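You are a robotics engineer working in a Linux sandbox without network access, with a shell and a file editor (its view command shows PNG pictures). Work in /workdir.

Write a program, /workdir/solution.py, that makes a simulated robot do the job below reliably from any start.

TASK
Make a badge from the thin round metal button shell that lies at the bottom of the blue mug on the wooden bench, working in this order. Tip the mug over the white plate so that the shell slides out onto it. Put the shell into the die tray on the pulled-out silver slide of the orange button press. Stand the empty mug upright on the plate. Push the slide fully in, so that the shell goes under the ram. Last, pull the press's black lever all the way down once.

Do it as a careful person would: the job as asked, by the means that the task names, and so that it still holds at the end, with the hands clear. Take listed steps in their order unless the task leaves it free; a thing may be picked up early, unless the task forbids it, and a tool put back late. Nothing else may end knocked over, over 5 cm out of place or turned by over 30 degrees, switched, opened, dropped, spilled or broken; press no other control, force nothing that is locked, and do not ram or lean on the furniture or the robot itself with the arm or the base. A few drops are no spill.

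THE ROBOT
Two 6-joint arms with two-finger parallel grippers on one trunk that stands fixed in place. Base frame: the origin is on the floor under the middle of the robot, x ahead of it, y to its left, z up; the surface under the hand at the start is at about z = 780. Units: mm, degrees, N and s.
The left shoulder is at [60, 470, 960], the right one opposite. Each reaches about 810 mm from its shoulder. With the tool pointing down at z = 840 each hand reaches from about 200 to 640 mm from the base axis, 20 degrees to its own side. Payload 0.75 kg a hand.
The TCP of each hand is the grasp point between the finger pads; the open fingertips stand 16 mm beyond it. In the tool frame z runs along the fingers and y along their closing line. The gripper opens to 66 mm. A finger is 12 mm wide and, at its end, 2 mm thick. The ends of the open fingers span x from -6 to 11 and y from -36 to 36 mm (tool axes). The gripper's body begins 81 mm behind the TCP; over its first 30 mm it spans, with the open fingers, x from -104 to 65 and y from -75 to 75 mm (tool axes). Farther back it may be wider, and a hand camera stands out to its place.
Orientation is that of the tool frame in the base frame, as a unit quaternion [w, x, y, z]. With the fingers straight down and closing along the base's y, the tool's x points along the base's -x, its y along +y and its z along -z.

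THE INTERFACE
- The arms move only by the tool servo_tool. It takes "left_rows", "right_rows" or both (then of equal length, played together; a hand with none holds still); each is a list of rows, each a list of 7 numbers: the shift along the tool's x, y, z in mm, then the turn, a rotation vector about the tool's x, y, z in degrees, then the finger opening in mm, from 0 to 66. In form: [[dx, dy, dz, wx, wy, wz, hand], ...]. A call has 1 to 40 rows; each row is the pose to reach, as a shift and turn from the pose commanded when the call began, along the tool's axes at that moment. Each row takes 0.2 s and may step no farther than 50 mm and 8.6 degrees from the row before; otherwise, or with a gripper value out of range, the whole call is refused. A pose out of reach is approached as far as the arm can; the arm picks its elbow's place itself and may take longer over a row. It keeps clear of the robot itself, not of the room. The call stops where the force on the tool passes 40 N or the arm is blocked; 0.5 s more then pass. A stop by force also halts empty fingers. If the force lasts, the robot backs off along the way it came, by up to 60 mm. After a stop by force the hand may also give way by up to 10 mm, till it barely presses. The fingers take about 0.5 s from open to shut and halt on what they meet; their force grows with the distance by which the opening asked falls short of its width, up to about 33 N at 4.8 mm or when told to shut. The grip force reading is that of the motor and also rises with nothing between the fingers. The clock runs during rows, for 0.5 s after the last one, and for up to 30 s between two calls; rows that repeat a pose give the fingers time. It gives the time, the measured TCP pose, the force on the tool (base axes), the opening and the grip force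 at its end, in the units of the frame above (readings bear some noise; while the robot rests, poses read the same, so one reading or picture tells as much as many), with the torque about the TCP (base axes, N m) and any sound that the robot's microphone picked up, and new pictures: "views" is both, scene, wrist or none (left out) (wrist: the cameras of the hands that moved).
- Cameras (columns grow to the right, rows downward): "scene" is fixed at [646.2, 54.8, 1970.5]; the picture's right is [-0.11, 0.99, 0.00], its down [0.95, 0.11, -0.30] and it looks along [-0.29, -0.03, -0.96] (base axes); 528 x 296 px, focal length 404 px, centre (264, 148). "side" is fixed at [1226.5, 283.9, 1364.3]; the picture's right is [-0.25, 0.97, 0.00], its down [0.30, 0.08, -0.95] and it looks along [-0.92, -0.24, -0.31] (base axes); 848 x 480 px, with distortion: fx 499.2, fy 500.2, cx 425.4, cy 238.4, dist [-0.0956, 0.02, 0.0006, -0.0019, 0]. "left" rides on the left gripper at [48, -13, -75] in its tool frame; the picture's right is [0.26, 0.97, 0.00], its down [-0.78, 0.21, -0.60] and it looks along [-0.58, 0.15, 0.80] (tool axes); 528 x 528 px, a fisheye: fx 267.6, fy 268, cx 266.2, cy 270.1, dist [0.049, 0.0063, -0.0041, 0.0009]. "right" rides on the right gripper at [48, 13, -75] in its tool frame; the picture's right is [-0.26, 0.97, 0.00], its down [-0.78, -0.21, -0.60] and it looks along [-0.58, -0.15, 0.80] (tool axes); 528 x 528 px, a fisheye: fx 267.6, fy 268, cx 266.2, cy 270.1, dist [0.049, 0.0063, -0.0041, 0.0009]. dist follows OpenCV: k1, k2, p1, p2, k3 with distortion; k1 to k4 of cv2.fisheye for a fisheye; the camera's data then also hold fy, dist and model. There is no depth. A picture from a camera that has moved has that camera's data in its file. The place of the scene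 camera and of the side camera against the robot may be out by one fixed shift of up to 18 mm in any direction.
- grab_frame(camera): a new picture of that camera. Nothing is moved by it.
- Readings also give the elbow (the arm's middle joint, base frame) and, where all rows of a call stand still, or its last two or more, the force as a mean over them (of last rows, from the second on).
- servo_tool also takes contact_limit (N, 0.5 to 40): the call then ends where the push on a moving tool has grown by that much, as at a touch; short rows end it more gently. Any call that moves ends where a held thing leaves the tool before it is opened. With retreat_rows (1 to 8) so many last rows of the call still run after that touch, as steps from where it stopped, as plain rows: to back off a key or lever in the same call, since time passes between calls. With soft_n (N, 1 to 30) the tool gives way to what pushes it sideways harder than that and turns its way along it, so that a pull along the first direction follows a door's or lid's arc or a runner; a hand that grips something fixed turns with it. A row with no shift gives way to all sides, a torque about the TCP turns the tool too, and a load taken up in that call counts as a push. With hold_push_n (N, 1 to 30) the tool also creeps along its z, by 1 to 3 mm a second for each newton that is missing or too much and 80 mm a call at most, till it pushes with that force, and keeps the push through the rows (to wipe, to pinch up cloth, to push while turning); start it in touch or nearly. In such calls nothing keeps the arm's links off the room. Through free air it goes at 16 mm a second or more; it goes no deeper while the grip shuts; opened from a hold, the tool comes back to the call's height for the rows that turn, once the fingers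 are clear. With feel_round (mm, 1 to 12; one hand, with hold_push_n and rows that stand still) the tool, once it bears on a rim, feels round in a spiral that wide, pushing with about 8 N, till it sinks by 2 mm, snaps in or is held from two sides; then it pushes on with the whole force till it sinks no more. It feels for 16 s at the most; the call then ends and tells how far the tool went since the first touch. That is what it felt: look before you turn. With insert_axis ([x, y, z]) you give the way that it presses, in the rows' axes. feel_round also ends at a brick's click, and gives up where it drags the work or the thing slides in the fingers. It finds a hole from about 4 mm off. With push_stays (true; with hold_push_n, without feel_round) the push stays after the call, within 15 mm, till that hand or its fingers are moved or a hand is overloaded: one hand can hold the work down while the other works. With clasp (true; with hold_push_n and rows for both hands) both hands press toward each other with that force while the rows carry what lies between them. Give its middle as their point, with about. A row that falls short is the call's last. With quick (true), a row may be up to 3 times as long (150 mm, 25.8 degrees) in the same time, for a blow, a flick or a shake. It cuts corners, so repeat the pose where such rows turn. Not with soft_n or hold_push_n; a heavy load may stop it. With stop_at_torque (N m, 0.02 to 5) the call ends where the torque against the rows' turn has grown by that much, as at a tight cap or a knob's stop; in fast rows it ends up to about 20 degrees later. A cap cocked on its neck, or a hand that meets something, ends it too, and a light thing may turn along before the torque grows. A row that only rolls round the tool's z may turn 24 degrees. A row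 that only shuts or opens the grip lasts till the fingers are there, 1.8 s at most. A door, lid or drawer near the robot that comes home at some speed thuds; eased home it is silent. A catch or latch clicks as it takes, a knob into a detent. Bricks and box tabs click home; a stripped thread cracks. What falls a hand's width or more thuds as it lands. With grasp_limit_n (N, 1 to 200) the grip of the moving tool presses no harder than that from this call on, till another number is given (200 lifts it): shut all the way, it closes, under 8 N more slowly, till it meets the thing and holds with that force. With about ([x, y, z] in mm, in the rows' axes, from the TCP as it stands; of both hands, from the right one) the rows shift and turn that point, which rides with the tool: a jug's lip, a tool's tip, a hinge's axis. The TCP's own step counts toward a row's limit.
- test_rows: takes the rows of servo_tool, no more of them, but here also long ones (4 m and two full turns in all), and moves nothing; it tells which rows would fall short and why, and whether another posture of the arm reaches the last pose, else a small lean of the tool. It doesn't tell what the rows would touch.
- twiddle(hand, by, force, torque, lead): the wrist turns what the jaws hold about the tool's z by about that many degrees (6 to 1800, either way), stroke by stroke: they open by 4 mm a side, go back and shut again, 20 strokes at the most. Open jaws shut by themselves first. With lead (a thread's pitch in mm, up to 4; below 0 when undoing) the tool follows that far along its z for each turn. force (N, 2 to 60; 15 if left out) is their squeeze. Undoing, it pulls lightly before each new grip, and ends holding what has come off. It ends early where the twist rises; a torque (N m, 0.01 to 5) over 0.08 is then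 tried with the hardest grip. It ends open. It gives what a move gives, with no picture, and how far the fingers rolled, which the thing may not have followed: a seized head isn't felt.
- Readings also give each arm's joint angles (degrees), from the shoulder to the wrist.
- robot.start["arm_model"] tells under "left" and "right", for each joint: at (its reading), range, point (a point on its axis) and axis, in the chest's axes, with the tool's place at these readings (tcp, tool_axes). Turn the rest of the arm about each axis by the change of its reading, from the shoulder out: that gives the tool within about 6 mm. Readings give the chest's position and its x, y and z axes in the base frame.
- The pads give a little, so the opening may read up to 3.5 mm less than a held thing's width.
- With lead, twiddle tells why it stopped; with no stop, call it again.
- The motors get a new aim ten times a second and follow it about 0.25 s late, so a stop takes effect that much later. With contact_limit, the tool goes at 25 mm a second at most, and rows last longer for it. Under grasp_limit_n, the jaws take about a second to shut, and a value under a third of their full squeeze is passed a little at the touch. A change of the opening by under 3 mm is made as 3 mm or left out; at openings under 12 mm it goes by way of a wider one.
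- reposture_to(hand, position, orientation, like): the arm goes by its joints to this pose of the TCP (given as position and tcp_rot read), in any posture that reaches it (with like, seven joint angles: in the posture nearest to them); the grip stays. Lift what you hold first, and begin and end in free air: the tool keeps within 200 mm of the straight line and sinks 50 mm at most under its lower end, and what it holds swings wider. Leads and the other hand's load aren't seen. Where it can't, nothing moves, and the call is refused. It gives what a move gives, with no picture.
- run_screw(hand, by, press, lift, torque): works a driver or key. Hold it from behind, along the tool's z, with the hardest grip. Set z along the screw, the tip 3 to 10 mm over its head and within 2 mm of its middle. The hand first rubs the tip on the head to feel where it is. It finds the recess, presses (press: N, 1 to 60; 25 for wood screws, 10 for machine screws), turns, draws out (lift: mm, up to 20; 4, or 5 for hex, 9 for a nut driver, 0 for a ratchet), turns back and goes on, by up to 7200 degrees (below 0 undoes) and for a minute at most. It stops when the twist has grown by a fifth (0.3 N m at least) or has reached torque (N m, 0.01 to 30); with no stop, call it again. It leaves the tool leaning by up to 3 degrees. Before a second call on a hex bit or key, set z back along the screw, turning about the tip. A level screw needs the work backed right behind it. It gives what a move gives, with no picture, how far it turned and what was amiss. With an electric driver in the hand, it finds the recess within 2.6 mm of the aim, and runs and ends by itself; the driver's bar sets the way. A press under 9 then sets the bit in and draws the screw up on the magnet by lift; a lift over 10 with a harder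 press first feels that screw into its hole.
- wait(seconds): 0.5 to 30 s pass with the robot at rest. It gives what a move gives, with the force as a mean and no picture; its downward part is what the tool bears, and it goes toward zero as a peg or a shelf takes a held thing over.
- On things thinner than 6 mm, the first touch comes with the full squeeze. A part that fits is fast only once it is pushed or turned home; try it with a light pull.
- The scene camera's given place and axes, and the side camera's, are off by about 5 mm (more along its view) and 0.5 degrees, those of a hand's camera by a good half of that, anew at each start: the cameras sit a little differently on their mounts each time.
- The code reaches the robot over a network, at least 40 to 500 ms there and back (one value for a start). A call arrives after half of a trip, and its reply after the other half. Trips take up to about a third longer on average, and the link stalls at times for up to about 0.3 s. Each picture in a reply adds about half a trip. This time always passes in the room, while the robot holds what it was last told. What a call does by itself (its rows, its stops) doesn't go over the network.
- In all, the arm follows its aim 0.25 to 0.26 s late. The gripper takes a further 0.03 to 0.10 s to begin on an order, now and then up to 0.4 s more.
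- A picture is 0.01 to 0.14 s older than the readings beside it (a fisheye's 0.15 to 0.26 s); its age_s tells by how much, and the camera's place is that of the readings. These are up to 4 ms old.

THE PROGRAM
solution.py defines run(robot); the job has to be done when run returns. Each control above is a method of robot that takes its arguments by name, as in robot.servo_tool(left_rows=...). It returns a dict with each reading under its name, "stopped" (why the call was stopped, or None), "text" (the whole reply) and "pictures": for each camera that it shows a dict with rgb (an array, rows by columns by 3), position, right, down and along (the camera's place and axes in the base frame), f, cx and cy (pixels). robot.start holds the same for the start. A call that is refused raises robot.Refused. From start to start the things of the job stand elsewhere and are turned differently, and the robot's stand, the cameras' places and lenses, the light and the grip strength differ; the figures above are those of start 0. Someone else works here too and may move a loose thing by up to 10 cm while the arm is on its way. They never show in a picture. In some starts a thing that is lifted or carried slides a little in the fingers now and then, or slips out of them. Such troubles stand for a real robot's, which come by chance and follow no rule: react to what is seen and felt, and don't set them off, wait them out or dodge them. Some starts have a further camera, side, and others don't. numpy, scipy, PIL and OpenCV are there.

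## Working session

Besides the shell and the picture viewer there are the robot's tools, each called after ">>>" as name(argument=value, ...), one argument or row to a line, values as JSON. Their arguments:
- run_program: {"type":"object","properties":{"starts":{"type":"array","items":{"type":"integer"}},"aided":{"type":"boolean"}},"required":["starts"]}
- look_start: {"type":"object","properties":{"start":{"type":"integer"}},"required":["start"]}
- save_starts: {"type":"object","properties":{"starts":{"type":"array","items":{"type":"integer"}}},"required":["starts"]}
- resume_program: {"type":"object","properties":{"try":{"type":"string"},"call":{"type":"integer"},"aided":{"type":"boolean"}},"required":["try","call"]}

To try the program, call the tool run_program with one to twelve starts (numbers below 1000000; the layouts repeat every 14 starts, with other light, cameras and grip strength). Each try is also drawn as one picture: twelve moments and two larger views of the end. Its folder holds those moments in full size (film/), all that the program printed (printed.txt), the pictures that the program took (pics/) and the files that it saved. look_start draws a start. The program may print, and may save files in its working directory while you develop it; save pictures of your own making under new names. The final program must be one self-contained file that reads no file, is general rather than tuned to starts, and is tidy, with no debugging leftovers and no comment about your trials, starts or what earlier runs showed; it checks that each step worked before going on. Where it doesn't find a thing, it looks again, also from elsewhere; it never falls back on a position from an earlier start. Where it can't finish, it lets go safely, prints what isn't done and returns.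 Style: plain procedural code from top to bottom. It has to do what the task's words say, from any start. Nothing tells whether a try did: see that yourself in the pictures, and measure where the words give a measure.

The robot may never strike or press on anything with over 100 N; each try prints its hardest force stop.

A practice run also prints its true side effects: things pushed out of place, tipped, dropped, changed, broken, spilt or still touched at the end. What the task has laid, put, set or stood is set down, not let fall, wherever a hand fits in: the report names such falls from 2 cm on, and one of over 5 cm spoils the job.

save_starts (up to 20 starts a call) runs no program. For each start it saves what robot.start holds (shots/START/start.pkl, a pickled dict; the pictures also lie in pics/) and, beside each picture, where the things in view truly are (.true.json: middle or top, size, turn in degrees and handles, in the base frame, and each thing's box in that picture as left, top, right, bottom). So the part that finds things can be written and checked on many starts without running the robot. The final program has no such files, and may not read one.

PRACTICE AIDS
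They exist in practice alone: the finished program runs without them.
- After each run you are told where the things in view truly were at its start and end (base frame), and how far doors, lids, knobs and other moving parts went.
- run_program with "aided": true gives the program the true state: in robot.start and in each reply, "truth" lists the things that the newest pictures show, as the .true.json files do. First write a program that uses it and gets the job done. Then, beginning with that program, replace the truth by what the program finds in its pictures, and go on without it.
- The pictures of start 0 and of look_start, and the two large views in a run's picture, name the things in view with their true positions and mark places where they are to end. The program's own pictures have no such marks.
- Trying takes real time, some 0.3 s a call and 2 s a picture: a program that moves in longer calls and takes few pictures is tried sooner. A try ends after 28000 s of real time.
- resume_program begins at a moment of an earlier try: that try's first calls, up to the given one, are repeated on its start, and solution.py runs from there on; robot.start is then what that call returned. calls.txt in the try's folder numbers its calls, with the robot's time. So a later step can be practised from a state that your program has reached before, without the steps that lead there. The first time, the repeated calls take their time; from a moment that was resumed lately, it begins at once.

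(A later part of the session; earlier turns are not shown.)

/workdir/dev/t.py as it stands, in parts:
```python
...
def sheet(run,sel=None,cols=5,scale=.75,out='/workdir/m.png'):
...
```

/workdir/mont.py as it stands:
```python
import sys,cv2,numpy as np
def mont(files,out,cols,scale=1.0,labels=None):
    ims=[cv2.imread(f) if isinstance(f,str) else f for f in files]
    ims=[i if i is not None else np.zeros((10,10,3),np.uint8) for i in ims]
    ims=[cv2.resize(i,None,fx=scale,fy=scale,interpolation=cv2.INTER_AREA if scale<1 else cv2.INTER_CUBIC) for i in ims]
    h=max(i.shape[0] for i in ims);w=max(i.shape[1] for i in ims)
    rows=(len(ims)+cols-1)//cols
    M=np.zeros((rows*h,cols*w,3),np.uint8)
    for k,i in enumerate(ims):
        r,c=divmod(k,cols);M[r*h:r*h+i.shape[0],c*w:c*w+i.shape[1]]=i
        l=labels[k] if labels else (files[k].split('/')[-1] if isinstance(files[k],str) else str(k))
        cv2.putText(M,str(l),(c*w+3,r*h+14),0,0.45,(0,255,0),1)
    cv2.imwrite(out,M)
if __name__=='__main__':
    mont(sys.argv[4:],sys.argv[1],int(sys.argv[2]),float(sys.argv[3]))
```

```bash
cd /workdir; cut -c1-190 runs/007_start0/trace.txt | head -150; cd dev; python -c "
exec(open('t.py').read()); sheet(7)"
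```

```text
  1 t6 l move [ 376.4  214.  1011.3] err [ 0.2 -0.   1.3] [ 0.8 -0.7 -0.2] g66.0 F[-10   9  -4] q[ 39  -3 105  -1  58   1]  
  2 t7 l look [ 376.8  213.5 1011.1]  g66.0 F[-9  8 -3] q[ 40  -3 105  -1  58   1]  
        TRUE mug [470.0, 248.0, 827.0] y90 t0 z780 | button s [470.0, 230.0, 790.0] y90 t0 z787 | dinner p [422.0, 12.0, 792.0] y-3 t0 z780 | slide 100.0 | lever -0.0
        fit mug_shape m0.72 [470.7 231.  778.1] n[2.2 0.5] yaw 94 rel [ 22.4  68.7 241.2] up [-20.9   2.8 -53.3]
        fit plate_shape m1.00 [422.9  14.1 782.4] n[0.7 0.7] yaw 0 rel [ -74.3 -129.4  268.2] up [-19.7   2.  -53.8]
  3 t10 l grasp_mug/move [411.2 306.1 876.3] err [ 0.8  7.4 -1.1] [-0.3  0.2  1.6] g50.0 F[3 1 7] q[  43    8  140 -105   39  142]  
  4 t11 l grasp_mug/move [410.2 298.2 876.8] err [-0.2 -0.5 -0.6] [ 1.1  0.2 -0.7] g50.0 F[-7  9  4] q[  44    9  140 -105   39  140]  
  5 t12 l grasp_mug/look [410.3 298.  876.9]  g50.0 F[-6  7  4] q[  44    9  140 -105   39  141]  
        TRUE mug [470.0, 248.0, 827.0] y90 t0 z780 | button s [470.0, 230.0, 790.0] y90 t0 z787 | dinner p [422.0, 12.0, 792.0] y-3 t0 z780 | slide 100.0 | lever -0.0
        fit mug_shape m0.70 [480.1 227.  782.2] n[-4.3  2.5] yaw 91 rel [ 38.4 -75.9 107.9] up [-44.2   3.4 -36.3]
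  6 t14 l grasp_mug/move [448.4 303.4 854.2] err [1.4 2.6 1.2] [0.2 0.1 0.1] g22.1 F[-7  5  8] q[  38   18  138 -130   44  162]  
  7 t15 l grasp_mug/move [447.9 301.1 853. ] err [ 0.9  0.3 -0. ] [-0.4 -0.3  0.3] g22.1 F[-4  5  8] q[  38   19  138 -131   45  164]  
  8 t16 l grasp_mug/look [448.  300.9 853. ]  g22.1 F[-5  6  7] q[  38   19  138 -131   45  164]  
        TRUE mug [470.0, 248.0, 827.0] y90 t0 z780 | button s [470.0, 230.0, 790.0] y90 t0 z787 | dinner p [422.0, 12.0, 792.0] y-3 t0 z780 | slide 100.0 | lever -0.0
        fit mug_shape m0.66 [477.7 226.2 783.9] n[-3.7  2.7] yaw 88 rel [ 50.5 -71.5  59.8] up [-48.5  -0.2 -30.5]
  9 t18 l grasp_mug/move [461.7 299.4 843.8] err [-1.1 -1.2 -0.6] [ 0.   0.2 -0.2] g22.1 F[-8  4  7] q[  36   22  136 -133   44  164]  
 10 t19 l grasp_mug/move [463.7 300.6 844.4] err [ 0.9 -0.   0. ] [ 0.   0.  -0.2] g22.1 F[-4  2  7] q[  36   22  135 -133   44  164]  
 11 t20 l grasp_mug/move [477.1 300.4 834.2] err [-1.5 -0.  -1.5] [ 0.5  0.6 -0.3] g21.8 F[-10   4   8] q[  35   24  133 -135   43  164]  
 12 t21 l grasp_mug/move [478.4 299.5 835. ] err [-0.2 -0.9 -0.7] [-0.1 -0.1 -0.2] g21.8 F[-7  5  7] q[  35   25  133 -135   44  165]  
 13 t22 l grasp_mug/look [478.6 299.5 835. ]  g21.8 F[-6  3  7] q[  35   25  133 -135   44  165]  
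        TRUE mug [476.0, 248.0, 828.0] y83 t0 z780 | button s [474.0, 230.0, 790.0] y83 t0 z787 | dinner p [422.0, 12.0, 792.0] y-3 t0 z780 | slide 100.0 | lever -0.0
 14 t24 l grasp_mug/set_grip [479.7 299.2 836.6]  g12.9 F[-6  2  8] q[  34   25  132 -136   44  166]  
 15 t25 l move [478.  301.3 856.8] err [-1.7  2.1 -4.8] [0.5 0.7 0.7] g9.9 F[  9  -8 -18] q[  35   20  133 -130   41  160]  
 16 t26 l move [479.4 299.4 860.9] err [-0.3  0.2 -0.7] [ 0.2  0.2 -0.4] g9.9 F[ 10  -8 -15] q[  34   20  133 -132   40  161]  
 17 t27 l mug_in_hand/look [479.3 299.5 861. ]  g9.9 F[  8  -8 -14] q[  34   20  133 -132   40  161]  
        TRUE mug [476.0, 250.0, 843.0] y85 t12 z782 | button s [472.0, 238.0, 803.0] y84 t12 z791 | dinner p [422.0, 12.0, 792.0] y-3 t0 z780 | slide 100.0 | lever -0.0
        fit mug_shape m0.48 [495.3 233.4 798. ] n[-6.5 -5.1] yaw 98 rel [ 51.6 -62.3  45.5] up [-46.3  -8.6 -32.6]
 18 t29 l move [478.9 301.6 891.1] err [-0.4  2.1  0.1] [-0.  -0.2  0.5] g9.9 F[  2  -1 -16] q[  34   14  133 -126   37  154]  
 19 t32 l pour/move [434.  108.  910.7] err [-0.8  0.1 -4.4] [ 0.6 -0.2 -0.1] g9.9 F[-7 12 -1] q[ 58  22 109 -85  38 115]  
 20 t33 l pour/move [433.7 107.8 910.6] err [-1.1 -0.1 -4.5] [0.6 0.3 0.1] g9.9 F[  2  -5 -11] q[ 58  22 109 -84  38 114]  
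 21 t34 l pour/move [434.3 108.1 912.8] err [-0.5  0.2 -2.3] [ 0.3  0.  -0. ] g9.9 F[  8 -16 -11] q[ 58  21 109 -85  38 115]  
 22 t35 l pour/mug_in_hand/look [434.3 108.2 912.8]  g9.9 F[  7 -15 -11] q[ 58  21 109 -85  38 115]  
        TRUE mug [421.0, 60.0, 892.0] y72 t17 z826 | button s [411.0, 52.0, 852.0] y72 t17 z837 | dinner p [422.0, 12.0, 792.0] y-3 t0 z780 | slide 100.0 | lever -0.0
        fit mug_shape m0.55 [421.6  52.7 842.7] n[  1.  -14.1] yaw 79 rel [ 60.3 -56.3  36.8] up [-48.1 -14.2 -27.8]
 23 t39 l pour [473.2  79.3 957.8] err [-0.7  0.3 -0.9] [-0.5  0.2  0.3] g9.9 F[-7 13  0] q[ 57  25 101 -98  44  53]  
 24 t41 l pour/move [474.   78.7 959. ] err [ 0.1 -0.3  0.3] [-0.1 -0.  -0.1] g9.9 F[-8 12  0] q[ 57  25 101 -98  44  52]  
 25 t43 l pour [454.1  26.4 937.9] err [ 0.9  0.1 -0.8] [-0.3  0.4 -0. ] g9.9 F[-6 16  1] q[  63   34   93 -100   51   26]  
 26 t44 l pour/move [453.   26.9 937.3] err [-0.2  0.6 -1.4] [ 0.3 -0.   0.2] g9.9 F[2 0 3] q[  64   35   93 -100   52   26]  
 27 t45 l pour/mug_in_hand/look [452.9  27.  936.9]  g9.9 F[1 1 2] q[  64   35   93 -100   52   26]  
        TRUE mug [452.0, 53.0, 889.0] y-74 t106 z810 | button s [433.0, 41.0, 846.0] y-130 t155 z830 | dinner p [422.0, 12.0, 792.0] y-3 t0 z780 | slide 100.0 | lever -0.0
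        fit mug_shape m0.58 [482.3  94.3 886.2] n[-35.  -42.4] yaw -74 rel [ 63.  -55.3  30.5] up [-50.9 -14.7 -21.8]
 28 t47 l pour [442.6   6.2 922.3] err [ 1.  -0.1 -0.8] [-0.1  0.1  0.1] g9.9 F[-6 16  2] q[ 66  38  89 -98  54  14]  
 29 t48 l pour/move [441.3   6.9 920.5] err [-0.3  0.6 -2.6] [ 0.2  0.1 -0.1] g9.9 F[  9 -17 -11] q[ 66  38  89 -99  53  14]  
 30 t50 l pour [433.1  -9.1 912.6] err [-0.6 -0.2 -0.2] [ 0.1 -0.  -0.2] g9.9 F[-6 17  3] q[ 68  41  86 -97  55   4]  
 31 t51 l pour/move [433.2  -9.3 912.6] err [-0.5 -0.4 -0.2] [ 0.2 -0.1 -0.2] g9.9 F[-6 15  2] q[ 68  41  86 -97  55   3]  
 32 t54 l pour [413.6 -32.1 892.1] err [-0.3 -0.1  0.1] [-0.6 -0.   0.4] g9.9 F[-4 12  2] q[ 71  46  81 -95  58 -19]  
 33 t55 l pour/move [414.3 -32.2 890.2] err [ 0.4 -0.2 -1.8] [ 0.3  0.2 -0.2] g9.9 F[  6 -18 -12] q[ 71  46  81 -95  57 -20]  
 34 t56 l pour/mug_in_hand/look [414.3 -32.1 890.3]  g9.9 F[  4 -18 -12] q[ 71  46  81 -95  57 -20]  
        TRUE mug [429.0, 15.0, 871.0] y-100 t138 z793 | button s [402.0, 10.0, 790.0] y-133 t180 z786 | dinner p [422.0, 12.0, 792.0] y-3 t0 z780 | slide 100.0 | lever -0.0
        fit mug_shape m0.55 [460.8  47.2 898.3] n[-34.9 -15.6] yaw -100 rel [ 63.5 -60.8  28.1] up [-53.  -11.3 -18.7]
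 35 t58 l pour/move [417.5 -17.  934.1] err [ 0.6  0.3 -1.2] [-0.2  0.   0. ] g9.9 F[  6 -19 -11] q[ 70  39  85 -93  56 -24]  
 36 t64 l move [481.3 299.2 891.9] err [ 2.3 -1.8  9.6] [ 5.  -1.8 -2.1] g9.9 F[  9  -7 -17] q[  32   18  137 -148   49  174]  
 37 t66 l move [479.7 302.1 887.3] err [0.7 1.1 5. ] [ 5.1 -0.9 -2. ] g9.9 F[ 2 -2  2] q[  32   18  137 -149   49  174]  
 38 t67 l move [478.7 302.9 880.7] err [-0.3  1.9 -1.6] [ 5.3 -0.2 -1.7] g9.9 F[-8  7  6] q[  32   19  137 -148   49  174]  
 39 t70 r move [379.  -43.5 947.7] err [-0.7  0.7 -2.8] [-0.5 -0.1  0.2] g66.0 F[ -8 -13  -1] q[53 19 92 -1 40  0]  
 40 t71 r look [379.1 -43.1 947.9]  g66.0 F[ -7 -10   1] q[53 19 92 -1 40  0]  
        TRUE mug [477.0, 252.0, 865.0] y85 t9 z809 | button s [402.0, 10.0, 790.0] y-133 t180 z786 | dinner p [422.0, 12.0, 792.0] y-3 t0 z780 | slide 100.0 | lever -0.0
        fit shell_shape m1.00 [405.3   9.3 784.4] n[-1.5  4.3] yaw -0 rel [ 31.   11.5 170.5] up [-30.6   3.3 -48.3]
 41 t74 r grasp_shell/move [404.3   7.  843.4] err [ 3.5 -2.6  0.3] [-0.6 -0.6 -0.4] g66.0 F[ -8 -13   4] q[ 56  36  86 -11  25   9]  
 42 t74 r grasp_shell/look [404.5   7.3 843.5]  g66.0 F[ -7 -12   4] q[ 56  36  86 -11  26   9]  
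        TRUE mug [478.0, 251.0, 865.0] y85 t9 z809 | button s [402.0, 10.0, 790.0] y-133 t180 z786 | dinner p [422.0, 12.0, 792.0] y-3 t0 z780 | slide 100.0 | lever -0.0
        fit shell_shape m1.00 [400.5  12.4 787.8] n[-1.5  3.1] yaw 1 rel [28.7 10.6 46.9] up [-32.7  -1.4 -47. ]
 43 t76 r grasp_shell/move [398.    8.3 815.8] err [ 1.2 -1.4  0.2] [-0.  -0.4  0.2] g66.0 F[2 2 6] q[ 56  38  89 -11  19  10]  
 44 t77 r grasp_shell/move [395.7   7.9 813.9] err [-1.1 -1.8 -1.7] [-0.4  0.6 -0.2] g66.0 F[-10 -15   4] q[ 56  38  88 -10  20  10]  
 45 t78 r grasp_shell/move [396.1  10.  815. ] err [-0.7  0.3 -0.6] [-0.3 -0.1 -0. ] g66.0 F[ -7 -12   6] q[ 56  38  88 -12  20  11]  
 46 t79 r grasp_shell/look [396.   10.3 815.2]  g66.0 F[ -7 -11   6] q[ 56  38  88 -11  20  10]  
        TRUE mug [478.0, 251.0, 865.0] y85 t9 z809 | button s [402.0, 10.0, 790.0] y-133 t180 z786 | dinner p [422.0, 12.0, 792.0] y-3 t0 z780 | slide 100.0 | lever -0.0
        fit shell_shape m1.00 [399.   14.1 788.2] n[-1.6  2.7] yaw 2 rel [11.2  1.3 25. ] up [-33.2  -0.4 -46.7]
 47 t80 r grasp_shell/move [394.9  13.3 812.2] err [-0.5  2.3  1.2] [ 0.3 -0.2  0.5] g66.0 F[0 2 5] q[ 56  39  88 -11  18  10]  
 48 t81 r grasp_shell/move [398.3   9.9 811.1] err [ 2.9 -1.1  0.1] [ 0.3 -0.1 -0.4] g66.0 F[0 1 4] q[ 56  39  89 -11  18  11]  
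 49 t82 r grasp_shell/move [396.1   8.5 809.2] err [ 0.7 -2.5 -1.8] [-0.3  0.4 -0. ] g66.0 F[ 7  9 -5] q[ 56  39  89 -10  19  10]  
 50 t84 r grasp_shell/move [393.4  10.3 809.5] err [-2.  -0.7 -1.5] [-0.3  0.4 -0. ] g66.0 F[ 1 -2 -4] q[ 56  39  89 -11  19  11]  
 51 t85 r grasp_shell [396.7  13.4 803.2] err [1.  3.  4.2] [ 0.6 -0.4  0.1] g66.0 F[-4 -4  7] q[ 56  40  88 -12  17  12]  
 52 t86 r grasp_shell/look [396.8  13.4 803.1]  g66.0 F[-5 -4  7] q[ 56  40  88 -12  17  11]  
        TRUE mug [478.0, 251.0, 865.0] y84 t9 z808 | button s [402.0, 11.0, 790.0] y-133 t180 z786 | dinner p [422.0, 12.0, 792.0] y-3 t0 z780 | slide 100.0 | lever -0.0
        fit shell_shape m0.83 [398.   14.7 788.3] n[-2.1  3.2] yaw 4 rel [ 7.2  0.5 13. ] up [-34.4   0.7 -45.8]
 53 t88 r grasp_shell/set_grip [397.   13.8 803.1]  g54.4 F[-2 -2  7] q[ 56  40  88 -13  16  12]  
 54 t90 r grasp_shell/move [396.6  11.9 834.1] err [-0.4 -1.9 -9. ] [-0.7  0.7 -0.6] g54.4 F[ -1   0 -10] q[ 56  36  88 -10  22  10]  
 55 t91 r grasp_shell/look [396.7  12.2 834.8]  g54.4 F[  1   1 -10] q[ 56  36  88 -10  22  10]  
        TRUE mug [478.0, 251.0, 864.0] y84 t9 z808 | button s [402.0, 9.0, 821.0] y-134 t179 z817 | dinner p [422.0, 12.0, 792.0] y-3 t0 z780 | slide 100.0 | lever -0.0
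        fit shell_shape m0.90 [399.   13.3 819.8] n[-2.2  2.9] yaw 6 rel [ 6.7 -0.5 13.6] up [-33.4   0.9 -46.5]
 56 t95 r place_shell/move [ 505.9 -291.2  880.3] err [1.5 1.6 7.6] [ 0.1 -1.1  0.1] g54.4 F[ 2  4 -8] q[ 17  16 113  35  21 -60]  
 57 t96 r place_shell/move [ 505.9 -292.9  876.1] err [ 1.5 -0.1  3.4] [ 0.4 -0.5  0.1] g54.4 F[-10  -1   2] q[ 16  16 113  37  22 -61]  
 58 t97 r place_shell/look [ 506.  -292.9  876.1]  g54.4 F[-9 -1  4] q[ 16  16 113  37  22 -61]  
        TRUE mug [478.0, 251.0, 864.0] y84 t9 z808 | button s [511.0, -298.0, 863.0] y-142 t178 z859 | dinner p [422.0, 12.0, 792.0] y-3 t0 z780 | slide 100.0 | lever -0.0
        fit shell_shape m0.92 [ 508.6 -292.5  861. ] n[-1.5  3.5] yaw -3 rel [ 6.9 -0.5 13.7] up [-33.8  -0.6 -46.3]
        fit press_shape m0.81 [ 545.6 -245.5  803.3] n[-1.3  3. ] yaw 3 rel [-9.6 10.7 94.4] up [-33.5  -1.1 -46.5]
 59 t100 r place_shell/move [ 541.3 -244.   843.1] err [-1.4  0.9 -0.8] [-0.3  0.2 -0.3] g54.4 F[-14  -4   4] q[ 21  28 101  35  22 -57]  
 60 t101 r place_shell/move [ 541.6 -242.9  843.6] err [-1.1  2.  -0.3] [-0.1 -0.   0.4] g54.4 F[-11  -3   3] q[ 20  28 101  36  22 -59]  
 61 t102 r place_shell/move [ 545.2 -245.   845.2] err [ 2.5 -0.1  1.3] [ 0.4 -0.5 -0.3] g54.4 F[-7 -2  5] q[ 20  28 101  37  22 -60]  
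 62 t103 r place_shell/move [ 542.7 -246.4  843.2] err [ 0.  -1.5 -0.7] [-0.3  0.1  0.2] g54.4 F[ 9  3 -9] q[ 20  28 101  36  23 -59]  
 63 t104 r place_shell/look [ 542.6 -246.3  843.4]  g54.4 F[ 8  3 -8] q[ 20  28 101  36  23 -59]  
        TRUE mug [478.0, 251.0, 864.0] y84 t9 z807 | button s [548.0, -251.0, 831.0] y-140 t179 z827 | dinner p [422.0, 12.0, 792.0] y-3 t0 z780 | slide 100.0 | lever -0.0
        fit shell_shape m0.68 [ 544.7 -246.2  828.5] n[-0.6  2.8] yaw 1 rel [ 7.2 -0.7 13.1] up [-33.7  -0.8 -46.3]
        fit press_shape m0.67 [ 546.8 -245.2  805.3] n[-1.7  2.3] yaw 3 rel [18.6 -0.3 33.6] up [-32.8  -0.3 -46.9]
 64 t105 r place_shell/move [ 543.7 -244.4  837.9] err [-0.4  0.4  0.3] [ 0.   0.1 -0.1] g54.4 F[2 0 7] q[ 20  29 101  40  22 -63]  
 65 t107 r place_shell [ 545.1 -245.6  823.7] err [ 0.6 -0.2  0.1] [ 0.   0.1 -0.1] g54.4 F[1 0 6] q[ 20  31 101  44  20 -67]  
 66 t108 r place_shell/look [ 545.1 -245.7  823.4]  g54.4 F[0 0 6] q[ 20  31 101  44  20 -67]  
        TRUE mug [478.0, 251.0, 863.0] y84 t9 z807 | button s [551.0, -251.0, 811.0] y-140 t179 z807 | dinner p [422.0, 12.0, 792.0] y-3 t0 z780 | slide 100.0 | lever -0.0
 67 t110 r place_shell/set_grip [ 545.7 -244.8  824.8]  g61.9 F[-1  1  7] q[ 20  31 101  45  20 -68]  
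 68 t112 r place_shell/move [ 546.5 -245.1  847.8] err [ 0.8 -0.3 -2. ] [ 0.1 -0.  -0.4] g63.2 F[  0   1 -10] q[ 20  28 101  39  23 -62]  
 69 t113 r place_shell/move [ 502.4 -286.4  896.7] err [0.  0.9 2.6] [-0.1 -0.6  0.9] g63.2 F[15  5 -7] q[ 16  14 112  39  27 -65]  
 70 t114 r place_shell/look [ 502.2 -286.5  896.7]  g63.2 F[14  6 -6] q[ 16  14 112  39  27 -66]  
        TRUE mug [478.0, 251.0, 863.0] y84 t9 z807 | button s [551.0, -250.0, 810.0] y-140 t180 z807 | dinner p [422.0, 12.0, 792.0] y-3 t0 z780 | slide 99.6 | lever -0.0
        fit press_shape m0.81 [ 546.5 -247.   803.1] n[-1.3  3. ] yaw 3 rel [  7.   -2.4 110.6] up [-34.6  -0.3 -45.7]
        fit shell_shape m0.77 [ 546.6 -246.9  808.6] n[0.6 2.2] yaw 3 rel [  3.7  -2.7 106.2] up [-35.1  -2.3 -45.3]
 71 t118 l stand_mug/move [435.8  90.8 879.9] err [-1.5  0.6 -6.5] [ 2.   0.1 -0.4] g9.5 F[-7 11  3] q[  59   30  114 -119   46  157]  
 72 t119 l stand_mug/move [436.3  90.2 880.7] err [-1.  -0.  -5.7] [ 0.6  0.3 -0.1] g9.5 F[  0  -3 -13] q[  59   30  114 -120   46  159]  
 73 t120 l stand_mug/move [437.3  89.9 885.2] err [ 0.  -0.3 -1.2] [ 0.1  0.1 -0.1] g9.5 F[  0  -1 -14] q[  59   29  114 -120   46  159]  
 74 t121 l stand_mug/mug_in_hand/look [437.5  89.7 885.7]  g9.5 F[  0  -1 -14] q[  59   29  113 -120   46  159]  
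        TRUE mug [427.0, 39.0, 874.0] y76 t4 z822 | button s [551.0, -250.0, 810.0] y-140 t180 z807 | dinner p [422.0, 12.0, 792.0] y-3 t0 z780 | slide 99.6 | lever -0.0
        fit mug_shape m0.58 [433.9  19.3 828.7] n[-5.1 -1.4] yaw 82 rel [ 62.  -56.   35.4] up [-50.3 -14.4 -23.4]
 75 t122 l stand_mug/move [438.9  90.  858.3] err [1.3 0.9 0.2] [0.4 0.  0.1] g9.5 F[-2 -1  4] q[  57   31  114 -124   40  165]  
 76 t125 l stand_mug [441.3  88.4 843. ] err [ 3.7 -0.7  8.9] [-1.4 -0.8  0.8] g9.5 F[-5  8  9] q[  57   34  113 -127   43  170]  
 77 t126 l stand_mug/relax [441.3  88.  843.1]  g9.5 F[ 4 -4 -8] q[  57   34  113 -128   43  170]  
 78 t126 l stand_mug/look [441.3  88.1 843.1]  g9.5 F[ 3 -4 -8] q[  57   34  113 -127   43  170]  
        TRUE mug [429.0, 37.0, 835.0] y74 t4 z785 | button s [551.0, -250.0, 810.0] y-140 t180 z807 | dinner p [422.0, 12.0, 792.0] y-3 t0 z780 | slide 99.6 | lever -0.0
 79 t128 l stand_mug/set_grip [441.3  87.7 843.8]  g21.8 F[ 4 -6 -8] q[  57   34  113 -128   43  171]  
 80 t130 l stand_mug/move [407.6 101.1 863.4] err [0.8 0.3 4.1] [-0.8 -0.6  0.4] g22.8 F[  8 -11 -15] q[  60   29  120 -125   46  172]  
 81 t132 l stand_mug/move [369.1 113.9 885.8] err [ 0.6 -1.8  5.5] [-1.3 -0.3  0.1] g49.6 F[  6 -10 -10] q[  65   22  128 -121   49  172]  
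 82 t133 l stand_mug/look [369.  114.  885.9]  g49.6 F[  5  -9 -11] q[  65   22  128 -121   49  173]  
        TRUE mug [397.0, 56.0, 834.0] y79 t0 z786 | button s [551.0, -250.0, 810.0] y-140 t180 z807 | dinner p [422.0, 12.0, 792.0] y-3 t0 z780 | slide 99.6 | lever -0.0
        fit mug_shape m0.63 [395.4  34.3 790.8] n[0.9 1.6] yaw 81 rel [ 87.6 -36.6  84.1] up [-50.8 -16.9 -20.5]
 83 t135 l move [ 337.5  233.8 1011.9] err [-1.5 -0.2  6. ] [-0.7 -0.5  0.1] g49.6 F[  6 -13  -5] q[  59  -19  146 -107   36  146]  
 84 t136 r push_slide/move [ 469.9 -272.2  883.5] err [ 47.7 -22.5  23.1] [-3.3  5.8 27.1] g30.3 F[13  6 -6] q[ 26  10 124  -8   6   2]  
 85 t139 r push_slide/move [ 463.6 -280.4  871.8] err [ 41.4 -30.7  11.4] [-6.9  4.7 32.4] g30.3 F[13  6 -6] q[ 25  10 127  21   3 -34]  
 86 t142 r push_slide/move [ 464.  -280.6  872.1] err [ 41.8 -30.9  11.7] [-6.5  4.4 32.5] g30.3 F[13  6 -6] q[ 24  10 127  35   3 -48]  
 87 t145 r push_slide/move [ 464.4 -291.1  868.9] err [ 42.2 -41.4   8.5] [-9.3  5.7 31.2] g30.3 F[13  6 -7] q[ 24  10 127 -18   4   4]  
 88 t146 r push_slide/look [ 464.3 -291.   869. ]  g30.3 F[13  4 -6] q[ 25  10 127 -20   4   5]  
        TRUE mug [397.0, 56.0, 834.0] y79 t0 z786 | button s [551.0, -250.0, 810.0] y-140 t180 z807 | dinner p [422.0, 12.0, 792.0] y-3 t0 z780 | slide 99.6 | lever -0.0
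        fit press_shape m0.34 [ 537.6 -236.9  798.5] n[-4.9 -2.8] yaw 3 rel [-29.7  14.5 110.3] up [-30.   -9.5 -47.9]
        fit press_shape m0.34 [ 537.6 -236.9  798.5] n[-4.9 -2.8] yaw 3 rel [-29.7  14.5 110.3] up [-30.   -9.5 -47.9]
Traceback (most recent call last):
  File "solution.py", line 805, in run
    (globals().get('_resume') or _run)(robot)
    ~~~~~~~~~~~~~~~~~~~~~~~~~~~~~~~~~~^^^^^^^
  File "solution.py", line 753, in run
    press = push_slide(right, press)
  File "solution.py", line 689, in push_slide
    move(right, pushing(-25, 4), 12, 3)
                ~~~~~~~^^^^^^^^
  File "solution.py", line 684, in pushing
    return compose(press, (SLIDE_BAR + [travel - 15, 0, 6 + height], R))
  File "solution.py", line 46, in compose
    return a[0] + a[1] @ b[0], a[1] @ b[1]
           ~^^^
TypeError: 'NoneType' object is not subscriptable
```

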